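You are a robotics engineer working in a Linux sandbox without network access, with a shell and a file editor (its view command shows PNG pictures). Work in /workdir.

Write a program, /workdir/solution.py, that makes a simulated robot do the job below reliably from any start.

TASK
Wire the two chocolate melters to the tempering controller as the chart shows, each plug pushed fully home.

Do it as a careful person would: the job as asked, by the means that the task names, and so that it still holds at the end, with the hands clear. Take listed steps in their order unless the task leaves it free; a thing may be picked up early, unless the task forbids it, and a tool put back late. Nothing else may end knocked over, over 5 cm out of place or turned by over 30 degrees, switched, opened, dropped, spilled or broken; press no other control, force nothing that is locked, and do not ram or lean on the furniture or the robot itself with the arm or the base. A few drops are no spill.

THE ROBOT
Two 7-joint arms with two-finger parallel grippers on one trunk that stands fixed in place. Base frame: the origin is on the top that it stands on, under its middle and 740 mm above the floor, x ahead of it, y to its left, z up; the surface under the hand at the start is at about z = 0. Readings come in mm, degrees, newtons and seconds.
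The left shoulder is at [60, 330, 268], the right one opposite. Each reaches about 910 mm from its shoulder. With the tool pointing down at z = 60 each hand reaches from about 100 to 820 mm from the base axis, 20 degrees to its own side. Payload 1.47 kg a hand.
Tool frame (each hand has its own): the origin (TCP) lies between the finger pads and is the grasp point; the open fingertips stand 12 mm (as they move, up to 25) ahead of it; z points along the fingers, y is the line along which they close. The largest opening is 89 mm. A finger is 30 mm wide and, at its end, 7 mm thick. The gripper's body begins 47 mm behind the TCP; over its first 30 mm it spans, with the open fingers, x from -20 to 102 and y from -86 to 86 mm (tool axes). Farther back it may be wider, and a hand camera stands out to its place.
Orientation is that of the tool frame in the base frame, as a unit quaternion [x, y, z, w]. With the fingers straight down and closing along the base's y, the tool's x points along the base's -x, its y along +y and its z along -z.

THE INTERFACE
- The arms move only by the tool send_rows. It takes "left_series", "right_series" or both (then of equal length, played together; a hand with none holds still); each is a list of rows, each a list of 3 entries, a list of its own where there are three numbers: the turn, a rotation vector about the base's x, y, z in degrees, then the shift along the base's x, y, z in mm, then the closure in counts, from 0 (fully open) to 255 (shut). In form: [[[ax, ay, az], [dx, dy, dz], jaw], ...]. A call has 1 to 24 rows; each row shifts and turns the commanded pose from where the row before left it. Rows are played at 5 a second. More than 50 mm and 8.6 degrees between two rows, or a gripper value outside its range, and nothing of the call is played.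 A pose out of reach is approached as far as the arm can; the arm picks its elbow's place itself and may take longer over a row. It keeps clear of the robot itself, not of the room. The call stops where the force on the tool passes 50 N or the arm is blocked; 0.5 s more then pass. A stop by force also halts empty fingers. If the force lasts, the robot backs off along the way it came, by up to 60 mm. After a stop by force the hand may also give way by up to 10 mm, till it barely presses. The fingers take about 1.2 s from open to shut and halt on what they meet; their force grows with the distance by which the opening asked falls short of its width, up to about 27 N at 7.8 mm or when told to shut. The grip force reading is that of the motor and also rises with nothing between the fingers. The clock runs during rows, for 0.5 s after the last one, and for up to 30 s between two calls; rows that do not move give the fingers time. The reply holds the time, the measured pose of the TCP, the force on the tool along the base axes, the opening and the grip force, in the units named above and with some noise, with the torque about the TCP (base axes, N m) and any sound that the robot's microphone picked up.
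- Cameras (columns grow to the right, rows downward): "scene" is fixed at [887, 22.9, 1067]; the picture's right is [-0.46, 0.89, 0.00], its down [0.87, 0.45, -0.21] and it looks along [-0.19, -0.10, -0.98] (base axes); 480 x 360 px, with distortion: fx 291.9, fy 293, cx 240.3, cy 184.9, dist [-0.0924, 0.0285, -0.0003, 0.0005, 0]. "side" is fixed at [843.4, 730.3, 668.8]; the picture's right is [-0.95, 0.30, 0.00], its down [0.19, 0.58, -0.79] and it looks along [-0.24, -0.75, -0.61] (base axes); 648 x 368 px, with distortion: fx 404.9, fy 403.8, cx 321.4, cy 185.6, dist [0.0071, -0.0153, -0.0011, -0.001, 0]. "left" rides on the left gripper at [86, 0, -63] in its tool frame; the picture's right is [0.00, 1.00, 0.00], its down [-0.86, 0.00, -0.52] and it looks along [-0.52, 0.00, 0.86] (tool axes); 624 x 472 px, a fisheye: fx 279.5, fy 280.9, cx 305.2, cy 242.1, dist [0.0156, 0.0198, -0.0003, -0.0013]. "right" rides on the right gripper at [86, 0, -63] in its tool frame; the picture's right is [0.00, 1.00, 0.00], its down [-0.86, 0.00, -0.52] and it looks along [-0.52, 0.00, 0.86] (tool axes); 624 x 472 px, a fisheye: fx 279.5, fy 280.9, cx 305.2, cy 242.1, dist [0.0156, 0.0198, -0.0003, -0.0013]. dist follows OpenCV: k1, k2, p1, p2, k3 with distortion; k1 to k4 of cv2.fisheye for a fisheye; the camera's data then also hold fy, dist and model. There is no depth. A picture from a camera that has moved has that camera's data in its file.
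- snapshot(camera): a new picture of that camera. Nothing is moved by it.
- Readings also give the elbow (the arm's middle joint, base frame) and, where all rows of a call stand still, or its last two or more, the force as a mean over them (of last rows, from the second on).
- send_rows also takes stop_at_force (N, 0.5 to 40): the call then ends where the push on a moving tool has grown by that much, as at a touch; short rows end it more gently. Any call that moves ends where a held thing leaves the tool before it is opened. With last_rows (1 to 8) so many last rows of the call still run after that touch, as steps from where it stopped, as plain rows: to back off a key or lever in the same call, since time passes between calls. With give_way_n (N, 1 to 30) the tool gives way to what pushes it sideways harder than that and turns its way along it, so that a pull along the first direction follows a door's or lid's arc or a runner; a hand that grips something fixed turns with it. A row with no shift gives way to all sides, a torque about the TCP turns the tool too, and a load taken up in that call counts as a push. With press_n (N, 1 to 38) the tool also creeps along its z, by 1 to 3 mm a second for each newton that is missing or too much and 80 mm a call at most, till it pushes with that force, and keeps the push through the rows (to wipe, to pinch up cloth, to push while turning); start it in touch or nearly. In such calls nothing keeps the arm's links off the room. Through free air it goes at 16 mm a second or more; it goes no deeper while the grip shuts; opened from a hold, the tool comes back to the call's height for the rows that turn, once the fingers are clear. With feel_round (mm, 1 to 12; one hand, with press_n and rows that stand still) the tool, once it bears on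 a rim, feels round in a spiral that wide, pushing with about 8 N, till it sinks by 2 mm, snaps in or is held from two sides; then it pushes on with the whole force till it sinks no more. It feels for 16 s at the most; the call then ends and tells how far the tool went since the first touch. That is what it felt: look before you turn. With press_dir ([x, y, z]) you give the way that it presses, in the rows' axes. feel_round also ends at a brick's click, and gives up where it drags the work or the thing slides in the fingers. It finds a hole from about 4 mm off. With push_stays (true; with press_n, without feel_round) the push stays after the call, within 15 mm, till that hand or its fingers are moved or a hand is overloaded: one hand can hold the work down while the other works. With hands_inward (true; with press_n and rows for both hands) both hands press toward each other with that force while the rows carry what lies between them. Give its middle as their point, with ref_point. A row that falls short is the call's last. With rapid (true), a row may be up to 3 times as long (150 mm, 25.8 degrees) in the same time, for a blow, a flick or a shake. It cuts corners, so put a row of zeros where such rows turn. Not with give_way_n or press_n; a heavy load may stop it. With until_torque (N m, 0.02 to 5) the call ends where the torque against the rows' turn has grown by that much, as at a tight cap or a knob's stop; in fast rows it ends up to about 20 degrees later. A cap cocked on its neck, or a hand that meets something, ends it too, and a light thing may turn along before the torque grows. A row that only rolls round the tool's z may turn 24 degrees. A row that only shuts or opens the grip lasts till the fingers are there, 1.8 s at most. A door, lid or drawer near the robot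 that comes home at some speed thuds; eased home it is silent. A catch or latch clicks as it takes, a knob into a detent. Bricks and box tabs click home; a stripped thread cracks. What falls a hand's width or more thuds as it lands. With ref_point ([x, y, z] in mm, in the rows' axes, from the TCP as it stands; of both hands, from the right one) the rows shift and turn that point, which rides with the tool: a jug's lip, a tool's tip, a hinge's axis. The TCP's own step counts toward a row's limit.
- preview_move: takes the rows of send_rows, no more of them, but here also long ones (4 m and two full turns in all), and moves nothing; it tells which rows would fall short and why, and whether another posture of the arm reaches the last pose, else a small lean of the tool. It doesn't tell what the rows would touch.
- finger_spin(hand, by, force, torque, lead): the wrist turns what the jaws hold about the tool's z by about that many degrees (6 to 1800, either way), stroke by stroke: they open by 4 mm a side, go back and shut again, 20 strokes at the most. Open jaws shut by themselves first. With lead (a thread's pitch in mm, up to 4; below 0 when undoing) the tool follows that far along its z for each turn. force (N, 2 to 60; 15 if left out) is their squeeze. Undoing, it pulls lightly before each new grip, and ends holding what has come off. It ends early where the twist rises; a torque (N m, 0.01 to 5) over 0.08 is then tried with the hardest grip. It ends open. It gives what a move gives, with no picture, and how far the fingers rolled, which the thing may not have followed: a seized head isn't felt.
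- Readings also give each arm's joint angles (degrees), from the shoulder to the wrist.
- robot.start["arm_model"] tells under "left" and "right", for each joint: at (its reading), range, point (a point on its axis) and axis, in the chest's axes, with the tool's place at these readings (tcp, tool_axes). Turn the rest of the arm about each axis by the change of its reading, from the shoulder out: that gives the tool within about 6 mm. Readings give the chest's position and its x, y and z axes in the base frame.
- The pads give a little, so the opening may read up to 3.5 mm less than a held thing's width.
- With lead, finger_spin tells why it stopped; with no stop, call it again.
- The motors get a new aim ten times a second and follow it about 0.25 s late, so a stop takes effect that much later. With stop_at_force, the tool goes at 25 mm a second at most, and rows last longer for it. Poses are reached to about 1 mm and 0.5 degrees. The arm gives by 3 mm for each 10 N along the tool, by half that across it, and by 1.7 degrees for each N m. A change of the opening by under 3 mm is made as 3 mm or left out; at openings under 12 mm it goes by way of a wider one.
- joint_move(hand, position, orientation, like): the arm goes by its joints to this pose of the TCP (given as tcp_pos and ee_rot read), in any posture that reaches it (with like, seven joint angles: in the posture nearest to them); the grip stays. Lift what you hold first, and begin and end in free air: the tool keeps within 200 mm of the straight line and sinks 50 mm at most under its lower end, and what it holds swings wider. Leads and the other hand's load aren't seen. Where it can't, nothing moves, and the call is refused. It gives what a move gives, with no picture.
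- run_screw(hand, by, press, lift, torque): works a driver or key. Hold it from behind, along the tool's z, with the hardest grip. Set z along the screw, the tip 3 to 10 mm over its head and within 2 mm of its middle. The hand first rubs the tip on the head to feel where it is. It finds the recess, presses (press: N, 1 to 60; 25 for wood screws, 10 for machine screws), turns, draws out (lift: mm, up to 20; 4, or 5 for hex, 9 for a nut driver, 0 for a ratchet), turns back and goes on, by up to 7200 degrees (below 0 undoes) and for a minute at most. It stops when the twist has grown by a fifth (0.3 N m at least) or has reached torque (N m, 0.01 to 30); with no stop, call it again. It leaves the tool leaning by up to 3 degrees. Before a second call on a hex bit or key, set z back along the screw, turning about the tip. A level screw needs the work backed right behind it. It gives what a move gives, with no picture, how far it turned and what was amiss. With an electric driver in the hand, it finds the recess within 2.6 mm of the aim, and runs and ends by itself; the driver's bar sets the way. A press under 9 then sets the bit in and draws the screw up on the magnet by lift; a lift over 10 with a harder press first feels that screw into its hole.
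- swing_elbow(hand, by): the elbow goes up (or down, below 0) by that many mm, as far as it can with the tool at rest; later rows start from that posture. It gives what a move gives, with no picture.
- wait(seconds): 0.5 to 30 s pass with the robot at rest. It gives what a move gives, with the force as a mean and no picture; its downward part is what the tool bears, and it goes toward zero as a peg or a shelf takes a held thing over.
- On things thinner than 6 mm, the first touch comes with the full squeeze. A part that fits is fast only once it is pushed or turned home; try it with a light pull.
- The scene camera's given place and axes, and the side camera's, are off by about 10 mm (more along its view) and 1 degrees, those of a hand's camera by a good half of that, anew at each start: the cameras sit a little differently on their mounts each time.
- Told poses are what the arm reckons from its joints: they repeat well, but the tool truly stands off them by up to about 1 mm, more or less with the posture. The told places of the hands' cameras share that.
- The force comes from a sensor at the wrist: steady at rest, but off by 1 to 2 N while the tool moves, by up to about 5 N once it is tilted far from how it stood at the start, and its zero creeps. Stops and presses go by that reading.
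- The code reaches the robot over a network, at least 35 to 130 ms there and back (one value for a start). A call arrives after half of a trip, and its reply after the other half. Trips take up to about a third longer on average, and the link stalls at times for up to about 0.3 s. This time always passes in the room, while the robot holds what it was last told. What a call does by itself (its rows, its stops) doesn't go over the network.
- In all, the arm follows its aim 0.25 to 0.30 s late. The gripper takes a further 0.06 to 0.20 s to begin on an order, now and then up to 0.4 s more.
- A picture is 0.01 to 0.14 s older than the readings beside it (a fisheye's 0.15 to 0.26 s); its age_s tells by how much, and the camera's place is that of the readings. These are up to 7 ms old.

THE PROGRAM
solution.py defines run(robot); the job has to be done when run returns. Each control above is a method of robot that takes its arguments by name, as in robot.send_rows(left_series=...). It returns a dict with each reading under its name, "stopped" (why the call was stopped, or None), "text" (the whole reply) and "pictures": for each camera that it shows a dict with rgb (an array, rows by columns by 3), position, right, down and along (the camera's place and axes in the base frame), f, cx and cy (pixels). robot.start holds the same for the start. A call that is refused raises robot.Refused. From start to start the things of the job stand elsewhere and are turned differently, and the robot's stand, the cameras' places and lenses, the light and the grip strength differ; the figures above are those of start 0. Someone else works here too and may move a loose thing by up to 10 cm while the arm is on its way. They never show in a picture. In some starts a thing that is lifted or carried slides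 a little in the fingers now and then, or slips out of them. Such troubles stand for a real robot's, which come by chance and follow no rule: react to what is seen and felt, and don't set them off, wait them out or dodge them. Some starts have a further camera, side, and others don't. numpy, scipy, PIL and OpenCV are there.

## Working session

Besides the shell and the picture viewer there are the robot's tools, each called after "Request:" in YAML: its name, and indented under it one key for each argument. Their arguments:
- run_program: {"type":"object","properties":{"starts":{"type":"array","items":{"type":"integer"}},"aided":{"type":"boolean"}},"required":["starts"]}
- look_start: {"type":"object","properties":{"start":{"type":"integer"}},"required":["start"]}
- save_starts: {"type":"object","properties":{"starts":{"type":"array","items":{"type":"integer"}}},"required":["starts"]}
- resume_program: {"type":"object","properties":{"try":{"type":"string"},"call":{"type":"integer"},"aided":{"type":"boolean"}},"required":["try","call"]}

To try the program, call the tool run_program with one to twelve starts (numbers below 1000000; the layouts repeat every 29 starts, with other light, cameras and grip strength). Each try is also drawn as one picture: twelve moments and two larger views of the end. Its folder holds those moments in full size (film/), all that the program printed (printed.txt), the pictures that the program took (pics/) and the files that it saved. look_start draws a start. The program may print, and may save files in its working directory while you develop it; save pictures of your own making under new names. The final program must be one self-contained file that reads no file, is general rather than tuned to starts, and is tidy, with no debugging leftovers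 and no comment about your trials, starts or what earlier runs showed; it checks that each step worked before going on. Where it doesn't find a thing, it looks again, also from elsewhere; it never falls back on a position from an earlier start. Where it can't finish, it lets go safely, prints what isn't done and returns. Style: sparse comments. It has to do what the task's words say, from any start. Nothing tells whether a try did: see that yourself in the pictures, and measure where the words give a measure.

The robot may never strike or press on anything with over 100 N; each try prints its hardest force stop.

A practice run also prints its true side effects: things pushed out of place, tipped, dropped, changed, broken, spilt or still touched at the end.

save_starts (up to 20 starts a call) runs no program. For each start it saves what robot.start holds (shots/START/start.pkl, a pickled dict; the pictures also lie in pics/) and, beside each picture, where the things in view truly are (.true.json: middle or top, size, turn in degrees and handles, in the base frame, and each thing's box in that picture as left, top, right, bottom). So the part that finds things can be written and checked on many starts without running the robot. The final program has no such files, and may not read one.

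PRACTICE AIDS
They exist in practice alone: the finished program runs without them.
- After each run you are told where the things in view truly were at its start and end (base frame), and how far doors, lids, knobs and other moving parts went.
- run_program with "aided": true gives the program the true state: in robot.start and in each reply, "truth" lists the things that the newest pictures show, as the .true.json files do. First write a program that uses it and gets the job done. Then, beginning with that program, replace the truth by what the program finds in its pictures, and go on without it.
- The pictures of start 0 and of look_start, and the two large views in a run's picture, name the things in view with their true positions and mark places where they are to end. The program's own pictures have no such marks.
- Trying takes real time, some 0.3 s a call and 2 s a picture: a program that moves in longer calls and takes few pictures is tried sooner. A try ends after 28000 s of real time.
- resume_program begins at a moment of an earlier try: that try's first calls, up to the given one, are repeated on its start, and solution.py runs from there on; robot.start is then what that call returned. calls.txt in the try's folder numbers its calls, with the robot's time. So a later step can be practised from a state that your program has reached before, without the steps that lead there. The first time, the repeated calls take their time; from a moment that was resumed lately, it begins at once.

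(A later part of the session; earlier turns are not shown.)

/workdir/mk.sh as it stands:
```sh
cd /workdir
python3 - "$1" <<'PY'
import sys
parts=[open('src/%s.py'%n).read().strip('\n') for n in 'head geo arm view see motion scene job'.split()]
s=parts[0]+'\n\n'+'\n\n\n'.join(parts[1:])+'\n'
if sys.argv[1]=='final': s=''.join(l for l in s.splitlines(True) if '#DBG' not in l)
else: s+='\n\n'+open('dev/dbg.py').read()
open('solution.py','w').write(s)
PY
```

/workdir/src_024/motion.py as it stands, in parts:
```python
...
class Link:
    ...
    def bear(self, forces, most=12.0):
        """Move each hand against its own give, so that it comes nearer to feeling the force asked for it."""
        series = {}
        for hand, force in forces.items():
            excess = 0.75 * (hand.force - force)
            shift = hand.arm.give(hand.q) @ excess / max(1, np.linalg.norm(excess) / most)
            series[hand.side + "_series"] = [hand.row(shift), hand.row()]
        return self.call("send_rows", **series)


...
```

```bash
cd /workdir; grep -n -E "passed its limit" -B10 -A8 runs/026_start5022/trace.txt | cut -c1-190 | sed -e 's/send_rows/s/' ; echo; grep -n "blocked" -B10 -A4 runs/026_start5010/trace.txt | cut -c1-190; echo; grep -B8 -A5 "held thing" runs/026_start5005/debug.txt | cut -c1-200
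```

```text
266-390 s right t887 [552.3, -2.1, 67.2] F[1.3, 0.0, -0.2] w12.1 q[ -7.  42.  49. 103. -48.  49.  60.] {'stop_at_force': 3} stopped in row 6 (right hand): the force on the tool chang
267-391 s right t896 [549.1, -1.9, 70.8] F[1.6, -0.2, 0.0] w12.5 q[ -6.  41.  48. 103. -48.  49.  61.] {'press_n': 6, 'feel_round': 7} stopped in row 3 (right hand): it sank and bear
268-392 s right t897 [548.9, -2.1, 71.0] F[6.0, -0.2, 5.7] w12.1 q[ -6.  40.  48. 104. -48.  49.  61.] {}  [[-2.3, 0.2, 10.6]]
269-393 s right t898 [548.4, -2.4, 69.5] F[7.6, 0.1, 6.3] w12.1 q[ -6.  40.  48. 104. -48.  48.  62.] {}  [[-2.5, 0.0, 21.1]]
270-394 s right t899 [544.3, -2.9, 65.6] F[9.4, 1.0, 2.1] w12.1 q[ -6.  40.  48. 105. -48.  48.  62.] {}  [[-3.6, -0.2, 30.1]]
271-395 s right t900 [544.2, -3.0, 65.6] F[13.5, -1.1, 1.2] w12.1 q[ -5.  40.  47. 105. -49.  48.  63.] {}  [[-5.3, 0.5, 33.0]]
272-396 s right t901 [544.0, -3.1, 65.8] F[21.1, 1.4, -3.2] w12.1 q[ -5.  40.  47. 106. -49.  47.  63.] {}  [[-5.3, 0.6, 33.2]]
273-397 s right t902 [544.0, -3.0, 65.4] F[25.2, -0.5, -1.7] w12.1 q[ -5.  39.  47. 106. -49.  46.  64.] {}  [[-8.3, -0.7, 32.2]]
274-398 s right t903 [537.7, -3.3, 63.2] F[21.8, -1.3, -0.7] w12.5 q[ -5.  40.  47. 106. -48.  47.  63.] {}  ['heard: snap', [-9.4, -1.7, 32.7]]
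275-399 s right t904 [537.4, -3.5, 63.1] F[27.8, 1.2, -5.7] w12.5 q[ -5.  40.  47. 106. -48.  47.  63.] {}  [[-10.1, -0.7, 31.6]]
276:400 s right t905 [535.7, -4.0, 63.2] F[-1.2, -0.7, 0.9] w12.1 q[ -5.  40.  47. 106. -48.  48.  62.] {} stopped in row 2 (left hand): the force on the tool passed its limit at 50 
277-401 s right t906 [535.7, -4.0, 63.1] F[0.5, 0.0, 0.2] w26.1 q[ -5.  40.  47. 106. -48.  48.  62.] {}  []
278-402 s right t908 [540.7, -3.6, 75.9] F[0.6, 0.0, 0.2] w26.1 q[ -6.  39.  48. 106. -46.  48.  61.] {}  []
279-403 s left t909 [397.3, 30.4, 196.5] F[0.4, 0.2, -1.2] w0.0 q[ 142.   27. -112.  134.   53.   56.   94.] {}  []
280-404 joint_move left t910 [427.1, 144.2, 209.1] F[0.2, 0.1, -1.0] w0.0 q[ 143.   27. -127.  137.   40.   60.   80.] {}  []
281-405 joint_move left t912 [512.9, 249.5, 305.6] F[0.1, -0.2, -0.6] w0.0 q[ 134.   16. -134.  118.   25.   67.   43.] {}  []
282-406 joint_move left t914 [544.1, 431.9, 381.5] F[-0.1, 0.0, -0.9] w0.0 q[ 128.    6. -145.  100.    9.   75.    6.] {}  []
283-407 joint_move left t916 [539.6, 394.5, 330.5] F[0.2, -0.1, -0.6] w0.0 q[ 130.   -1. -137.   99.   -1.   80.   -7.] {}  []
284-408 s right t916 [540.5, -3.7, 81.7] F[0.6, -0.2, 0.1] w26.1 q[ -6.  38.  48. 106. -46.  49.  61.] {}  []
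--
443-611 s left t1316 [551.1, 151.7, 69.3] F[1.2, 0.6, -0.5] w14.8 q[ 152.  -38. -126.  111.  -36.   54.   48.] {'press_n': 6, 'feel_round': 7} stopped in row 3 (left hand): it sank a
444-612 s left t1317 [550.9, 151.9, 69.5] F[7.5, -0.3, 5.3] w14.8 q[ 151.  -37. -126.  111.  -36.   53.   49.] {}  [[0.4, -0.9, 11.5]]
445-613 s left t1318 [550.9, 151.9, 69.5] F[8.2, 0.7, 6.7] w14.8 q[ 151.  -37. -126.  111.  -36.   53.   49.] {}  [[-1.6, -0.6, 22.9]]
446-614 s left t1319 [550.9, 151.9, 69.5] F[7.4, 1.1, 8.4] w14.8 q[ 151.  -38. -126.  111.  -36.   53.   49.] {}  [[-2.9, -0.2, 30.5]]
447-615 s left t1320 [550.9, 151.9, 69.5] F[7.5, 1.2, 8.4] w14.8 q[ 151.  -38. -126.  111.  -36.   54.   49.] {}  [[-3.4, -0.6, 32.1]]
448-616 s left t1321 [550.7, 152.0, 69.7] F[12.5, 1.7, 8.5] w14.8 q[ 151.  -37. -126.  112.  -36.   53.   49.] {}  [[-4.1, -1.4, 33.8]]
449-617 s left t1322 [550.1, 151.9, 69.4] F[17.5, 2.6, 9.3] w14.8 q[ 151.  -37. -126.  112.  -36.   52.   50.] {}  [[-3.3, -0.6, 32.1]]
450-618 s left t1323 [549.8, 152.0, 69.7] F[23.6, 1.5, 8.8] w14.8 q[ 150.  -36. -126.  113.  -37.   51.   50.] {}  [[-6.3, -0.9, 32.9]]
451-619 s left t1324 [549.3, 152.2, 69.9] F[29.2, 3.3, 8.2] w14.8 q[ 150.  -36. -126.  114.  -37.   51.   51.] {}  [[-10.0, -2.3, 33.5]]
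452-620 s left t1325 [548.4, 152.0, 69.9] F[31.9, 5.4, 9.9] w14.8 q[ 150.  -36. -125.  114.  -37.   50.   51.] {}  [[-11.7, -0.7, 33.7]]
453:621 s left t1326 [538.4, 150.7, 64.1] F[0.4, -0.1, 0.3] w14.8 q[ 150.  -36. -125.  114.  -37.   51.   50.] {} stopped in row 2 (left hand): the force on the tool passed its limit
454-622 s left t1327 [540.0, 151.1, 63.9] F[0.2, -0.1, -0.7] w26.5 q[ 150.  -36. -125.  115.  -37.   50.   51.] {}  []
455-623 s left t1329 [573.1, 153.6, 56.5] F[0.1, -0.1, -0.6] w26.5 q[ 154.  -42. -128.  106.  -38.   55.   48.] {'stop_at_force': 6}  []
456-624 s left t1331 [573.1, 153.6, 56.4] F[-0.1, 0.1, -0.6] w7.0 q[ 154.  -42. -128.  106.  -38.   55.   48.] {}  []
457-625 s left t1332 [573.1, 153.6, 56.5] F[-0.2, 0.2, -0.7] w7.0 q[ 154.  -42. -128.  106.  -38.   55.   48.] {}  []
458-626 s left t1333 [573.0, 153.8, 57.0] F[5.8, 0.5, -0.7] w7.0 q[ 153.  -42. -128.  106.  -39.   55.   48.] {}  [[0.8, 0.5, 12.0]]
459-627 s left t1334 [572.8, 154.0, 57.4] F[11.5, 1.2, 0.1] w7.0 q[ 153.  -42. -128.  107.  -39.   54.   49.] {}  [[-2.8, -1.4, 24.9]]
460-628 s left t1335 [570.7, 153.4, 56.6] F[14.3, 1.7, 0.9] w7.0 q[ 153.  -41. -128.  108.  -39.   53.   49.] {}  ['heard: snap', [-4.5, -1.3, 30.6]]
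461-629 s left t1336 [570.3, 153.4, 57.0] F[20.2, 1.9, -0.6] w7.0 q[ 153.  -41. -128.  108.  -40.   52.   50.] {}  [[-5.8, -1.1, 32.2]]

453-599 send_rows right t1090 [366.6, 294.6, 153.8] F[-0.5, -1.6, 26.1] w0.0 q[  55.   34.   10.   90.   -2.   34. -102.] {}  []
454-600 send_rows right t1091 [366.5, 294.4, 153.7] F[-1.1, -3.0, 33.5] w0.0 q[  55.   34.   10.   91.   -2.   33. -102.] {}  []
455-601 send_rows left t1092 [564.1, 288.4, 66.3] F[1.0, 0.1, -0.3] w12.2 q[ 130.  -41. -118.  114.  -44.   57.   20.] {}  []
456-602 send_rows left t1094 [553.1, 290.9, 65.8] F[0.7, 0.2, -0.6] w12.2 q[ 128.  -40. -117.  116.  -44.   56.   20.] {'stop_at_force': 3} stopped in row 6 (left hand): the force on the too
457-603 send_rows left t1102 [546.5, 293.2, 66.7] F[0.8, 0.0, -0.1] w12.2 q[ 124.  -39. -115.  119.  -44.   53.   19.] {'press_n': 6, 'feel_round': 7} stopped in row 3 (left hand): it sank a
458-604 send_rows left t1103 [546.3, 293.3, 67.0] F[7.3, -0.7, 0.7] w12.2 q[ 123.  -39. -114.  120.  -44.   52.   19.] {}  [[0.1, -1.6, 13.0]]
459-605 send_rows left t1104 [546.1, 293.4, 67.2] F[13.2, -3.5, 1.2] w12.2 q[ 122.  -39. -114.  120.  -44.   52.   19.] {}  [[-3.2, -1.1, 25.5]]
460-606 send_rows left t1105 [542.3, 294.6, 66.7] F[8.9, -1.6, 6.0] w12.2 q[ 122.  -39. -114.  121.  -44.   52.   19.] {}  ['heard: snap', [-5.4, -0.5, 32.5]]
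461-607 send_rows left t1106 [541.4, 294.8, 66.7] F[13.4, -2.5, 4.1] w12.2 q[ 122.  -38. -114.  122.  -44.   51.   19.] {}  [[-4.3, 0.6, 33.2]]
462-608 send_rows left t1107 [541.1, 294.8, 66.9] F[19.5, -4.0, 0.9] w12.2 q[ 121.  -38. -114.  122.  -44.   50.   19.] {}  [[-4.4, 0.8, 33.1]]
463:609 send_rows left t1108 [540.6, 294.8, 66.7] F[1.3, 0.4, 0.0] w12.2 q[ 120.  -38. -113.  123.  -45.   50.   20.] {} stopped in row 2 (right hand): the arm was blocked (hand on something
464-610 send_rows left t1109 [540.6, 294.8, 66.7] F[0.9, 0.5, -0.1] w25.9 q[ 121.  -38. -113.  123.  -45.   50.   20.] {}  []
465-611 send_rows left t1110 [545.0, 294.1, 78.6] F[0.9, 0.1, -0.2] w25.9 q[ 120.  -37. -112.  122.  -43.   51.   19.] {}  []
466-612 send_rows right t1112 [366.4, 292.8, 218.0] F[0.3, -0.3, 0.5] w0.0 q[  52.   28.   13.   91.   -2.   36. -102.] {}  []
467-613 joint_move right t1113 [361.7, 220.0, 205.8] F[0.2, -0.3, 0.5] w0.0 q[ 42.  22.  22.  98. -11.  47. -87.] {}  []

== ('controller', 2) 922.80
   way right 2 0 43 [  1.   1. -10.  99.   0.  80.  -9.]
   way left 2 0 0 [ 31.  13. -17. 108.   4.  60.  12.]
  hover [635.5 210.2 -50.1] q0.63 moved [ 0.  -1.1  2.6] err [-1.  0. -0. -1.]
   way right 2 0 63 [-1.  1. -7. 99.  0. 80. -8.]
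   way left 2 0 0 [ 143.  -43. -115.   93.  -35.   57.  -25.]
  grip left 74.0 -15 0 0.0 gap 56 meets 23 [635. 210. -50.] DRAG [ 50. -87.   0.] cpu 113
  dragging 4.00 [676.7 154.6  29.1]
  !! send_rows left 954.6 stopped in row 4 (left hand): the held thing left the tool; the commanded pose is now the measured one []
   way left 2 0 47 [ 144.  -35. -121.   83.  -31.   76.   24.]
   way right 2 0 50 [10. 24.  2. 81. -2. 71. 12.]
  sorted yellow 2 of 1 [ 7.6 21.3 40. ] [64, 37]
survey call 539 views 2 home 7 entered 7 real 2206 cpu 115
    c2 [634. 198. -49.]
```

```bash
cd /workdir; bash mk.sh final; python3 -m pyflakes solution.py 2>&1 | head; python3 -c "import ast;ast.parse(open('solution.py').read())"; awk 'length>120' solution.py | wc -l; grep -c -i -E "debug|truth|open\(" solution.py; diff keep_final_024.py solution.py; cp solution.py keep_final_027.py
```

```text
python3.13: No module named pyflakes
0
0
35c35
< HOLD_FORCE, FULL_PUSH = 33.0, 44.0      # newtons
---
> HOLD_FORCE, SEATING_PUSH, FULL_PUSH = 33.0, 20.0, 44.0      # newtons
1215,1216c1215,1216
<         self.grips = self.rank(Grip(hand, back, lean, 0, roll) for hand, back, lean, roll
<                                in itertools.product(scene.hands, (23, 29, 18), (3, 10, -8), (0, 18, -15, 30, -28)))
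---
>         upright = itertools.starmap(Grip, itertools.product(scene.hands, (23, 29, 18), (3, 10, -8)))
>         self.grips = self.rank(replace(grip, roll=roll) for grip in upright for roll in self.rolls(grip))
1218a1219,1224
>     def rolls(self, grip):
>         """A few rolls to try, and the least one that takes the hand past the box next to the socket's."""
>         clear = (roll for roll in sorted(range(-30, 31, 2), key=abs)
>                  if self.room.hand_gap(self.way_in(replace(grip, roll=roll))) > 2.5)
>         return dict.fromkeys((0, 18, -15, 30, -28, next(clear, 0)))
> 
1663c1669
<         """Push straight in, against the other hand, until the plug snaps home; tells the most force that it took."""
---
>         """Push straight in against the other hand, on past the snap to the stop; tells the most force before it."""
1667,1668c1673,1677
<             most = max(most, push)
<             if self.link.snapped or push > FULL_PUSH or left < -overrun:
---
>             if self.link.snapped:
>                 enough, deepest = np.clip(most + 5, SEATING_PUSH, FULL_PUSH), -overrun - 4
>             else:
>                 enough, deepest, most = FULL_PUSH, -overrun, max(most, push)
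>             if push > enough or left < deepest:
```

Request:
run_program:
  starts: [7006,7007,7008,7009,7010,7011,7012,7013,7014,7015,7016,7017]

```text
start 7006: the program ran to its end; ended at 1149 s after 606 calls; force stops 0; side effects: none; picture: runs/027_start7006/film.png
truly, at the start (base frame, mm): red heater lead middle [769.0, -43.0, 4.0]; red plug middle [681.0, -148.0, 8.0], turned 109.0 degrees; red plug middle [637.0, -6.0, 8.0], turned 107.0 degrees; yellow probe lead middle [816.0, 280.0, 3.0]; yellow plug middle [751.0, 156.0, 6.0], turned 120.0 degrees; yellow plug middle [677.0, 287.0, 6.0], turned 120.0 degrees; red heater lead middle [730.0, -181.0, 3.0]; red plug middle [609.0, -249.0, 8.0], turned 86.0 degrees; red plug middle [622.0, -99.0, 8.0], turned 87.0 degrees; yellow probe lead middle [766.0, 140.0, 2.0]; yellow plug middle [657.0, 53.0, 6.0], turned 96.0 degrees; yellow plug middle [642.0, 202.0, 6.0], turned 96.0 degrees; wiring chart middle [289.0, 32.0, 190.0], turned 94.0 degrees; cream melter middle [505.0, 270.0, 65.0], turned 81.0 degrees; tempering controller middle [481.0, 32.0, 52.0], turned 94.0 degrees
truly, at the end (base frame, mm): red heater lead middle [672.0, 68.0, 18.0]; red plug middle [563.0, 5.0, 44.0], turned 90.0 degrees; red plug middle [588.0, 191.0, 45.0], turned 81.0 degrees; yellow probe lead middle [687.0, 136.0, 19.0]; yellow plug middle [559.0, 57.0, 45.0], turned 91.0 degrees; yellow plug middle [594.0, 243.0, 45.0], turned 81.0 degrees; red heater lead middle [680.0, -108.0, 20.0]; red plug middle [571.0, -184.0, 44.0], turned 94.0 degrees; red plug middle [564.0, -47.0, 45.0], turned 92.0 degrees; yellow probe lead middle [664.0, 1.0, 23.0]; yellow plug middle [565.0, -132.0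, 45.0], turned 94.0 degrees; yellow plug middle [558.0, 109.0, 45.0], turned 91.0 degrees; cream melter middle [505.0, 270.0, 65.0], turned 81.0 degrees; brown melter middle [478.0, -203.0, 65.0], turned 94.0 degrees; tempering controller middle [478.0, 29.0, 52.0], turned 91.0 degrees

start 7007: the program ran to its end; ended at 1464 s after 771 calls; force stops 0; side effects: none; picture: runs/027_start7007/film.png
truly, at the start (base frame, mm): red heater lead middle [725.0, -114.0, 3.0]; red plug middle [634.0, -217.0, 8.0], turned 105.0 degrees; red plug middle [594.0, -72.0, 8.0], turned 105.0 degrees; yellow probe lead middle [802.0, 197.0, 2.0]; yellow plug middle [704.0, 99.0, 6.0], turned 103.0 degrees; yellow plug middle [671.0, 244.0, 6.0], turned 103.0 degrees; red heater lead middle [654.0, -456.0, 3.0]; red plug middle [516.0, -454.0, 8.0], turned 56.0 degrees; red plug middle [600.0, -330.0, 8.0], turned 56.0 degrees; yellow probe lead middle [765.0, 93.0, 2.0]; yellow plug middle [658.0, 4.0, 6.0], turned 97.0 degrees; yellow plug middle [639.0, 153.0, 6.0], turned 97.0 degrees; wiring chart middle [229.0, 88.0, 190.0], turned 88.0 degrees; cream melter middle [434.0, 202.0, 65.0], turned 87.0 degrees; brown melter middle [430.0, -264.0, 65.0], turned 87.0 degrees; tempering controller middle [456.0, -31.0, 52.0], turned 86.0 degrees
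truly, at the end (base frame, mm): red heater lead middle [632.0, 18.0, 22.0]; red plug middle [536.0, -66.0, 45.0], turned 84.0 degrees; red plug middle [524.0, 133.0, 45.0], turned 86.0 degrees; yellow probe lead middle [647.0, 113.0, 19.0]; yellow plug middle [543.0, 38.0, 45.0], turned 85.0 degrees; yellow plug middle [525.0, 185.0, 45.0], turned 87.0 degrees; red heater lead middle [639.0, -195.0, 22.0]; red plug middle [522.0, -258.0, 45.0], turned 87.0 degrees; red plug middle [531.0, -118.0, 45.0], turned 85.0 degrees; yellow probe lead middle [627.0, -83.0, 18.0]; yellow plug middle [522.0, -206.0, 45.0], turned 87.0 degrees; yellow plug middle [538.0, -14.0, 45.0], turned 85.0 degrees; brown melter middle [427.0, -264.0, 65.0], turned 87.0 degrees; cream melter middle [433.0, 202.0, 65.0], turned 87.0 degrees; tempering controller middle [454.0, -33.0, 52.0], turned 85.0 degrees

start 7008: the program ran to its end; ended at 1014 s after 561 calls; force stops 0; side effects: none; picture: runs/027_start7008/film.png
truly, at the start (base frame, mm): red heater lead middle [765.0, -79.0, 4.0]; red plug middle [653.0, -160.0, 8.0], turned 93.0 degrees; red plug middle [647.0, -10.0, 8.0], turned 92.0 degrees; yellow probe lead middle [683.0, 245.0, 2.0]; yellow plug middle [580.0, 151.0, 6.0], turned 100.0 degrees; yellow plug middle [555.0, 299.0, 6.0], turned 100.0 degrees; red heater lead middle [763.0, -278.0, 3.0]; red plug middle [716.0, -406.0, 8.0], turned 127.0 degrees; red plug middle [626.0, -286.0, 8.0], turned 127.0 degrees; yellow probe lead middle [690.0, -35.0, 2.0]; yellow plug middle [555.0, -68.0, 6.0], turned 71.0 degrees; yellow plug middle [603.0, 74.0, 6.0], turned 71.0 degrees; wiring chart middle [232.0, -65.0, 190.0], turned 93.0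 degrees; cream melter middle [428.0, 159.0, 65.0], turned 88.0 degrees; brown melter middle [423.0, -317.0, 65.0], turned 90.0 degrees; tempering controller middle [427.0, -80.0, 52.0], turned 89.0 degrees
truly, at the end (base frame, mm): red heater lead middle [609.0, -40.0, 21.0]; red plug middle [497.0, -119.0, 45.0], turned 83.0 degrees; red plug middle [520.0, 92.0, 45.0], turned 88.0 degrees; yellow probe lead middle [626.0, 53.0, 20.0]; yellow plug middle [507.0, -16.0, 45.0], turned 83.0 degrees; yellow plug middle [520.0, 144.0, 45.0], turned 88.0 degrees; red heater lead middle [615.0, -233.0, 20.0]; red plug middle [513.0, -300.0, 44.0], turned 92.0 degrees; red plug middle [490.0, -171.0, 44.0], turned 84.0 degrees; yellow probe lead middle [617.0, -151.0, 21.0]; yellow plug middle [509.0, -248.0, 45.0], turned 93.0 degrees; yellow plug middle [501.0, -68.0, 45.0], turned 83.0 degrees; cream melter middle [428.0, 159.0, 65.0], turned 88.0 degrees; brown melter middle [419.0, -316.0, 65.0], turned 93.0 degrees; tempering controller middle [416.0, -83.0, 52.0], turned 83.0 degrees

start 7009: the program ran to its end; ended at 994 s after 548 calls; force stops 0; side effects: none; picture: runs/027_start7009/film.png
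truly, at the start (base frame, mm): red heater lead middle [784.0, -134.0, 3.0]; red plug middle [669.0, -208.0, 8.0], turned 90.0 degrees; red plug middle [670.0, -58.0, 8.0], turned 90.0 degrees; yellow probe lead middle [831.0, 330.0, 2.0]; yellow plug middle [784.0, 199.0, 6.0], turned 128.0 degrees; yellow plug middle [692.0, 317.0, 6.0], turned 128.0 degrees; red heater lead middle [763.0, -343.0, 3.0]; red plug middle [649.0, -421.0, 8.0], turned 91.0 degrees; red plug middle [646.0, -271.0, 8.0], turned 91.0 degrees; yellow probe lead middle [813.0, 34.0, 2.0]; yellow plug middle [683.0, -17.0, 6.0], turned 79.0 degrees; yellow plug middle [712.0, 130.0, 6.0], turned 79.0 degrees; cream melter middle [485.0, 204.0, 65.0], turned 88.0 degrees; tempering controller middle [485.0, -21.0, 52.0], turned 91.0 degrees; wiring chart middle [174.0, 5.0, 190.0], turned 127.0 degrees; brown melter middle [504.0, -252.0, 65.0], turned 73.0 degrees
truly, at the end (base frame, mm): red heater lead middle [670.0, 29.0, 19.0]; red plug middle [564.0, -54.0, 44.0], turned 86.0 degrees; red plug middle [575.0, 134.0, 45.0], turned 87.0 degrees; yellow probe lead middle [685.0, 109.0, 21.0]; yellow plug middle [566.0, 51.0, 45.0], turned 88.0 degrees; yellow plug middle [576.0, 185.0, 45.0], turned 87.0 degrees; red heater lead middle [688.0, -192.0, 21.0]; red plug middle [597.0, -269.0, 45.0], turned 72.0 degrees; red plug middle [563.0, -105.0, 44.0], turned 88.0 degrees; yellow probe lead middle [671.0, -79.0, 20.0]; yellow plug middle [610.0, -219.0, 45.0], turned 72.0 degrees; yellow plug middle [564.0, -1.0, 45.0], turned 89.0 degrees; brown melter middle [503.0, -252.0, 65.0], turned 72.0 degrees; cream melter middle [484.0, 203.0, 65.0], turned 87.0 degrees; tempering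 controller middle [481.0, -24.0, 52.0], turned 88.0 degrees

start 7010: the program ran to its end; ended at 1083 s after 599 calls; force stops 0; side effects: none; picture: runs/027_start7010/film.png
truly, at the start (base frame, mm): red heater lead middle [764.0, -135.0, 3.0]; red plug middle [679.0, -243.0, 8.0], turned 109.0 degrees; red plug middle [631.0, -101.0, 8.0], turned 109.0 degrees; yellow probe lead middle [807.0, 212.0, 3.0]; yellow plug middle [674.0, 171.0, 6.0], turned 73.0 degrees; yellow plug middle [714.0, 316.0, 6.0], turned 73.0 degrees; red heater lead middle [842.0, -403.0, 3.0]; red plug middle [709.0, -435.0, 8.0], turned 70.0 degrees; red plug middle [759.0, -294.0, 8.0], turned 70.0 degrees; yellow probe lead middle [756.0, 96.0, 2.0]; yellow plug middle [703.0, -32.0, 6.0], turned 125.0 degrees; yellow plug middle [617.0, 90.0, 6.0], turned 125.0 degrees; wiring chart middle [280.0, 2.0, 190.0], turned 90.0 degrees; brown melter middle [510.0, -306.0, 65.0], turned 89.0 degrees; cream melter middle [470.0, 160.0, 65.0], turned 90.0 degrees; tempering controller middle [483.0, -72.0, 52.0], turned 85.0 degrees
truly, at the end (base frame, mm): red heater lead middle [666.0, -17.0, 20.0]; red plug middle [558.0, -112.0, 44.0], turned 84.0 degrees; red plug middle [561.0, 92.0, 45.0], turned 87.0 degrees; yellow probe lead middle [678.0, 63.0, 20.0]; yellow plug middle [569.0, -9.0, 45.0], turned 82.0 degrees; yellow plug middle [560.0, 144.0, 45.0], turned 89.0 degrees; red heater lead middle [689.0, -219.0, 24.0]; red plug middle [603.0, -295.0, 45.0], turned 89.0 degrees; red plug middle [551.0, -163.0, 45.0], turned 84.0 degrees; yellow probe lead middle [689.0, -134.0, 20.0]; yellow plug middle [601.0, -243.0, 45.0], turned 89.0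 degrees; yellow plug middle [562.0, -60.0, 45.0], turned 83.0 degrees; brown melter middle [508.0, -306.0, 65.0], turned 89.0 degrees; cream melter middle [468.0, 159.0, 65.0], turned 88.0 degrees; tempering controller middle [477.0, -75.0, 52.0], turned 82.0 degrees; wiring chart middle [280.0, 2.0, 190.0], turned 90.0 degrees
controller, socket 2: the fingers closed to 0.0 mm, not on the plug alone

start 7011: the program ran to its end; ended at 1140 s after 620 calls; force stops 0; side effects: none; picture: runs/027_start7011/film.png
truly, at the start (base frame, mm): red heater lead middle [719.0, -77.0, 3.0]; red plug middle [586.0, -109.0, 8.0], turned 70.0 degrees; red plug middle [636.0, 32.0, 8.0], turned 70.0 degrees; yellow probe lead middle [806.0, 410.0, 1.0]; yellow plug middle [721.0, 301.0, 6.0], turned 110.0 degrees; yellow plug middle [670.0, 440.0, 6.0], turned 110.0 degrees; red heater lead middle [612.0, -357.0, 3.0]; red plug middle [475.0, -366.0, 8.0], turned 61.0 degrees; red plug middle [549.0, -236.0, 8.0], turned 61.0 degrees; yellow probe lead middle [732.0, 218.0, 2.0]; yellow plug middle [654.0, 105.0, 6.0], turned 114.0 degrees; yellow plug middle [593.0, 241.0, 6.0], turned 114.0 degrees; wiring chart middle [232.0, 18.0, 190.0], turned 92.0 degrees; brown melter middle [419.0, -155.0, 65.0], turned 90.0 degrees; cream melter middle [448.0, 334.0, 65.0], turned 77.0 degrees; tempering controller middle [448.0, 91.0, 52.0], turned 84.0 degrees
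truly, at the end (base frame, mm): red heater lead middle [627.0, 132.0, 20.0]; red plug middle [519.0, 48.0, 45.0], turned 81.0 degrees; red plug middle [521.0, 247.0, 44.0], turned 75.0 degrees; yellow probe lead middle [646.0, 205.0, 21.0]; yellow plug middle [535.0, 150.0, 45.0], turned 80.0 degrees; yellow plug middle [532.0, 297.0, 45.0], turned 75.0 degrees; red heater lead middle [624.0, -79.0, 21.0]; red plug middle [512.0, -145.0, 44.0], turned 89.0 degrees; red plug middle [510.0, -3.0, 45.0], turned 80.0 degrees; yellow probe lead middle [628.0, -6.0, 20.0]; yellow plug middle [510.0, -93.0, 45.0], turned 90.0 degrees; yellow plug middle [526.0, 99.0, 45.0], turned 80.0 degrees; cream melter middle [446.0, 333.0, 65.0], turned 75.0 degrees; brown melter middle [417.0, -156.0, 65.0], turned 90.0 degrees; tempering controller middle [440.0, 88.0, 52.0], turned 80.0 degrees

start 7012: the program ran to its end; ended at 952 s after 533 calls; force stops 0; side effects: none; picture: runs/027_start7012/film.png
truly, at the start (base frame, mm): red heater lead middle [730.0, -172.0, 3.0]; red plug middle [604.0, -228.0, 8.0], turned 81.0 degrees; red plug middle [629.0, -80.0, 8.0], turned 82.0 degrees; yellow probe lead middle [793.0, 287.0, 2.0]; yellow plug middle [673.0, 216.0, 6.0], turned 88.0 degrees; yellow plug middle [677.0, 364.0, 6.0], turned 88.0 degrees; red heater lead middle [772.0, -189.0, 4.0]; red plug middle [666.0, -280.0, 8.0], turned 97.0 degrees; red plug middle [651.0, -132.0, 7.0], turned 100.0 degrees; yellow probe lead middle [746.0, 79.0, 2.0]; yellow plug middle [635.0, -4.0, 6.0], turned 94.0 degrees; yellow plug middle [624.0, 145.0, 6.0], turned 94.0 degrees; wiring chart middle [245.0, 67.0, 190.0], turned 91.0 degrees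; brown melter middle [447.0, -259.0, 65.0], turned 86.0 degrees; cream melter middle [449.0, 206.0, 65.0], turned 88.0 degrees; tempering controller middle [447.0, -26.0, 52.0], turned 88.0 degrees
truly, at the end (base frame, mm): red heater lead middle [632.0, 17.0, 19.0]; red plug middle [525.0, -61.0, 44.0], turned 84.0 degrees; red plug middle [541.0, 138.0, 45.0], turned 87.0 degrees; yellow probe lead middle [649.0, 107.0, 20.0]; yellow plug middle [531.0, 43.0, 45.0], turned 85.0 degrees; yellow plug middle [541.0, 190.0, 45.0], turned 88.0 degrees; red heater lead middle [643.0, -183.0, 20.0]; red plug middle [541.0, -253.0, 45.0], turned 86.0 degrees; red plug middle [521.0, -112.0, 44.0], turned 86.0 degrees; yellow probe lead middle [635.0, -79.0, 22.0]; yellow plug middle [543.0, -201.0, 45.0], turned 86.0 degrees; yellow plug middle [527.0, -9.0, 45.0], turned 85.0 degrees; cream melter middle [449.0, 206.0, 65.0], turned 88.0 degrees; brown melter middle [446.0, -258.0, 65.0], turned 86.0 degrees; tempering controller middle [443.0, -28.0, 52.0], turned 85.0 degrees; wiring chart middle [245.0, 67.0, 190.0], turned 91.0 degrees

start 7013: the program ran to its end; ended at 3373 s after 1864 calls; force stops 0; side effects: none; picture: runs/027_start7013/film.png
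truly, at the start (base frame, mm): red heater lead middle [747.0, -161.0, 3.0]; red plug middle [621.0, -215.0, 8.0], turned 80.0 degrees; red plug middle [647.0, -67.0, 8.0], turned 80.0 degrees; yellow probe lead middle [723.0, 313.0, 2.0]; yellow plug middle [619.0, 220.0, 6.0], turned 99.0 degrees; yellow plug middle [595.0, 368.0, 6.0], turned 99.0 degrees; red heater lead middle [683.0, -348.0, 3.0]; red plug middle [558.0, -405.0, 8.0], turned 81.0 degrees; red plug middle [581.0, -257.0, 8.0], turned 81.0 degrees; yellow probe lead middle [716.0, 42.0, 2.0]; yellow plug middle [583.0, 0.0, 6.0], turned 75.0 degrees; yellow plug middle [622.0, 145.0, 6.0], turned 75.0 degrees; cream melter middle [435.0, 218.0, 65.0], turned 81.0 degrees; wiring chart middle [235.0, -125.0, 190.0], turned 88.0 degrees; brown melter middle [425.0, -262.0, 65.0], turned 86.0 degrees; tempering controller middle [449.0, -27.0, 52.0], turned 85.0 degrees
truly, at the end (base frame, mm): red heater lead middle [620.0, 14.0, 21.0]; red plug middle [527.0, -58.0, 45.0], turned 84.0 degrees; red plug middle [515.0, 137.0, 45.0], turned 79.0 degrees; yellow probe lead middle [642.0, 108.0, 20.0]; yellow plug middle [533.0, 46.0, 45.0], turned 86.0 degrees; yellow plug middle [522.0, 189.0, 45.0], turned 80.0 degrees; red heater lead middle [634.0, -188.0, 21.0]; red plug middle [520.0, -256.0, 45.0], turned 85.0 degrees; red plug middle [523.0, -110.0, 44.0], turned 86.0 degrees; yellow probe lead middle [627.0, -91.0, 20.0]; yellow plug middle [521.0, -204.0, 45.0], turned 87.0 degrees; yellow plug middle [529.0, -6.0, 45.0], turned 86.0 degrees; cream melter middle [433.0, 217.0, 65.0], turned 80.0 degrees; brown melter middle [425.0, -262.0, 65.0], turned 86.0 degrees; tempering controller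 middle [445.0, -25.0, 52.0], turned 86.0 degrees; wiring chart middle [235.0, -125.0, 190.0], turned 88.0 degrees
white melter, socket 2: the yellow plug is not where it was
white melter, socket 2: the yellow plug is not where it was
white melter, socket 2: the yellow plug is not where it was
white melter, socket 2: the yellow plug is not where it was
white melter, socket 2: the yellow plug is not where it was
Not done: no plug is home in socket 1 of the white melter.
Not done: no plug is home in socket 2 of the white melter.

start 7014: the program ran to its end; ended at 955 s after 504 calls; force stops 0; side effects: none; picture: runs/027_start7014/film.png
truly, at the start (base frame, mm): red heater lead middle [680.0, 60.0, 4.0]; red plug middle [553.0, 8.0, 8.0], turned 79.0 degrees; red plug middle [581.0, 156.0, 8.0], turned 79.0 degrees; yellow probe lead middle [706.0, 414.0, 2.0]; yellow plug middle [591.0, 336.0, 6.0], turned 92.0 degrees; yellow plug middle [586.0, 485.0, 6.0], turned 92.0 degrees; red heater lead middle [787.0, -53.0, 3.0]; red plug middle [741.0, -182.0, 8.0], turned 128.0 degrees; red plug middle [650.0, -63.0, 8.0], turned 128.0 degrees; yellow probe lead middle [716.0, 138.0, 2.0]; yellow plug middle [599.0, 62.0, 6.0], turned 91.0 degrees; yellow plug middle [597.0, 212.0, 6.0], turned 91.0 degrees; wiring chart middle [242.0, 27.0, 190.0], turned 92.0 degrees; cream melter middle [442.0, 321.0, 65.0], turned 77.0 degrees; brown melter middle [429.0, -156.0, 65.0], turned 98.0 degrees; tempering controller middle [430.0, 75.0, 52.0], turned 90.0 degrees
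truly, at the end (base frame, mm): red heater lead middle [617.0, 116.0, 20.0]; red plug middle [510.0, 44.0, 45.0], turned 87.0 degrees; red plug middle [516.0, 236.0, 45.0], turned 76.0 degrees; yellow probe lead middle [632.0, 200.0, 20.0]; yellow plug middle [511.0, 148.0, 45.0], turned 88.0 degrees; yellow plug middle [527.0, 287.0, 45.0], turned 77.0 degrees; red heater lead middle [626.0, -61.0, 21.0]; red plug middle [517.0, -130.0, 45.0], turned 98.0 degrees; red plug middle [508.0, -8.0, 44.0], turned 89.0 degrees; yellow probe lead middle [615.0, 35.0, 25.0]; yellow plug middle [507.0, -79.0, 45.0], turned 99.0 degrees; yellow plug middle [509.0, 96.0, 45.0], turned 88.0 degrees; cream melter middle [440.0, 321.0, 65.0], turned 76.0 degrees; brown melter middle [425.0, -156.0, 65.0], turned 98.0 degrees; tempering controller middle [426.0, 73.0, 52.0], turned 88.0 degrees; wiring chart middle [242.0, 27.0, 190.0], turned 92.0 degrees

start 7015: the program ran to its end; ended at 1240 s after 652 calls; force stops 0; side effects: none; picture: runs/027_start7015/film.png
truly, at the start (base frame, mm): red heater lead middle [764.0, -100.0, 3.0]; red plug middle [698.0, -221.0, 8.0], turned 119.0 degrees; red plug middle [626.0, -89.0, 8.0], turned 118.0 degrees; yellow probe lead middle [706.0, 267.0, 2.0]; yellow plug middle [600.0, 176.0, 6.0], turned 98.0 degrees; yellow plug middle [580.0, 325.0, 6.0], turned 98.0 degrees; red heater lead middle [719.0, -264.0, 3.0]; red plug middle [629.0, -367.0, 8.0], turned 106.0 degrees; red plug middle [588.0, -223.0, 8.0], turned 106.0 degrees; yellow probe lead middle [737.0, 59.0, 2.0]; yellow plug middle [624.0, -22.0, 6.0], turned 93.0 degrees; yellow plug middle [617.0, 128.0, 6.0], turned 93.0 degrees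; cream melter middle [426.0, 168.0, 65.0], turned 84.0 degrees; wiring chart middle [227.0, -92.0, 190.0], turned 90.0 degrees; brown melter middle [419.0, -314.0, 65.0], turned 91.0 degrees; tempering controller middle [450.0, -72.0, 52.0], turned 91.0 degrees
truly, at the end (base frame, mm): red heater lead middle [626.0, -6.0, 19.0]; red plug middle [534.0, -98.0, 45.0], turned 90.0 degrees; red plug middle [512.0, 94.0, 45.0], turned 84.0 degrees; yellow probe lead middle [638.0, 73.0, 20.0]; yellow plug middle [530.0, 6.0, 45.0], turned 91.0 degrees; yellow plug middle [516.0, 146.0, 45.0], turned 84.0 degrees; red heater lead middle [636.0, -227.0, 21.0]; red plug middle [512.0, -300.0, 45.0], turned 91.0 degrees; red plug middle [535.0, -150.0, 45.0], turned 91.0 degrees; yellow probe lead middle [617.0, -114.0, 28.0]; yellow plug middle [509.0, -248.0, 45.0], turned 91.0 degrees; yellow plug middle [531.0, -46.0, 45.0], turned 91.0 degrees; cream melter middle [425.0, 168.0, 65.0], turned 84.0 degrees; brown melter middle [418.0, -314.0, 65.0], turned 91.0 degrees; tempering controller middle [450.0, -73.0, 52.0], turned 91.0 degrees

start 7016: the program ran to its end; ended at 1229 s after 626 calls; force stops 0; side effects: none; picture: runs/027_start7016/film.png
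truly, at the start (base frame, mm): red heater lead middle [738.0, -164.0, 3.0]; red plug middle [612.0, -224.0, 8.0], turned 81.0 degrees; red plug middle [636.0, -76.0, 8.0], turned 81.0 degrees; yellow probe lead middle [753.0, 217.0, 4.0]; yellow plug middle [616.0, 198.0, 6.0], turned 67.0 degrees; yellow plug middle [677.0, 333.0, 6.0], turned 66.0 degrees; red heater lead middle [774.0, -374.0, 3.0]; red plug middle [637.0, -370.0, 8.0], turned 55.0 degrees; red plug middle [723.0, -247.0, 8.0], turned 55.0 degrees; yellow probe lead middle [729.0, 105.0, 2.0]; yellow plug middle [643.0, -4.0, 6.0], turned 109.0 degrees; yellow plug middle [594.0, 138.0, 6.0], turned 109.0 degrees; wiring chart middle [234.0, -8.0, 190.0], turned 91.0 degrees; cream melter middle [461.0, 200.0, 65.0], turned 91.0 degrees; tempering controller middle [439.0, -27.0, 52.0], turned 89.0 degrees; brown melter middle [420.0, -260.0, 65.0], turned 90.0 degrees
truly, at the end (base frame, mm): red heater lead middle [644.0, 33.0, 20.0]; red plug middle [518.0, -58.0, 44.0], turned 88.0 degrees; red plug middle [553.0, 133.0, 45.0], turned 89.0 degrees; yellow probe lead middle [649.0, 104.0, 21.0]; yellow plug middle [520.0, 46.0, 45.0], turned 88.0 degrees; yellow plug middle [551.0, 185.0, 45.0], turned 90.0 degrees; red heater lead middle [628.0, -180.0, 21.0]; red plug middle [514.0, -248.0, 45.0], turned 90.0 degrees; red plug middle [516.0, -110.0, 45.0], turned 88.0 degrees; yellow probe lead middle [614.0, -69.0, 20.0]; yellow plug middle [512.0, -196.0, 45.0], turned 90.0 degrees; yellow plug middle [518.0, -6.0, 45.0], turned 88.0 degrees; cream melter middle [459.0, 198.0, 65.0], turned 89.0 degrees; brown melter middle [420.0, -260.0, 65.0], turned 90.0 degrees; tempering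 controller middle [435.0, -29.0, 52.0], turned 88.0 degrees
white melter, socket 1: the right hand did not get to [609.  81.  91.]: stopped in row 16 (right hand): the force on the tool changed by as much as was asked; the commanded pose now lies on the row's line, as far along as the tool got

start 7017: the program ran to its end; ended at 1406 s after 756 calls; force stops 0; side effects: none; picture: runs/027_start7017/film.png
truly, at the start (base frame, mm): red heater lead middle [735.0, -136.0, 6.0]; red plug middle [623.0, -219.0, 8.0], turned 93.0 degrees; red plug middle [618.0, -69.0, 8.0], turned 94.0 degrees; yellow probe lead middle [759.0, 244.0, 2.0]; yellow plug middle [628.0, 198.0, 6.0], turned 77.0 degrees; yellow plug middle [662.0, 344.0, 6.0], turned 77.0 degrees; red heater lead middle [742.0, -134.0, 4.0]; red plug middle [709.0, -267.0, 8.0], turned 136.0 degrees; red plug middle [608.0, -160.0, 7.0], turned 132.0 degrees; yellow probe lead middle [717.0, -22.0, 2.0]; yellow plug middle [578.0, -22.0, 6.0], turned 58.0 degrees; yellow plug middle [658.0, 104.0, 6.0], turned 58.0 degrees; wiring chart middle [251.0, -38.0, 190.0], turned 90.0 degrees; cream melter middle [431.0, 207.0, 65.0], turned 96.0 degrees; brown melter middle [435.0, -263.0, 65.0], turned 92.0 degrees; tempering controller middle [420.0, -27.0, 52.0], turned 91.0 degrees
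truly, at the end (base frame, mm): red heater lead middle [611.0, 31.0, 19.0]; red plug middle [503.0, -50.0, 46.0], turned 91.0 degrees; red plug middle [532.0, 154.0, 45.0], turned 95.0 degrees; yellow probe lead middle [623.0, 126.0, 18.0]; yellow plug middle [498.0, 54.0, 45.0], turned 91.0 degrees; yellow plug middle [524.0, 206.0, 45.0], turned 96.0 degrees; red heater lead middle [627.0, -161.0, 20.0]; red plug middle [528.0, -248.0, 45.0], turned 92.0 degrees; red plug middle [504.0, -102.0, 44.0], turned 92.0 degrees; yellow probe lead middle [605.0, -68.0, 23.0]; yellow plug middle [524.0, -196.0, 45.0], turned 92.0 degrees; yellow plug middle [499.0, 2.0, 45.0], turned 91.0 degrees; brown melter middle [434.0, -263.0, 65.0], turned 92.0 degrees; cream melter middle [431.0, 207.0, 65.0], turned 96.0 degrees; tempering controller middle [418.0, -26.0, 52.0], turned 91.0 degrees; wiring chart middle [251.0, -38.0, 190.0], turned 90.0 degrees
controller, socket 2: the fingers closed to 0.0 mm, not on the plug alone
```

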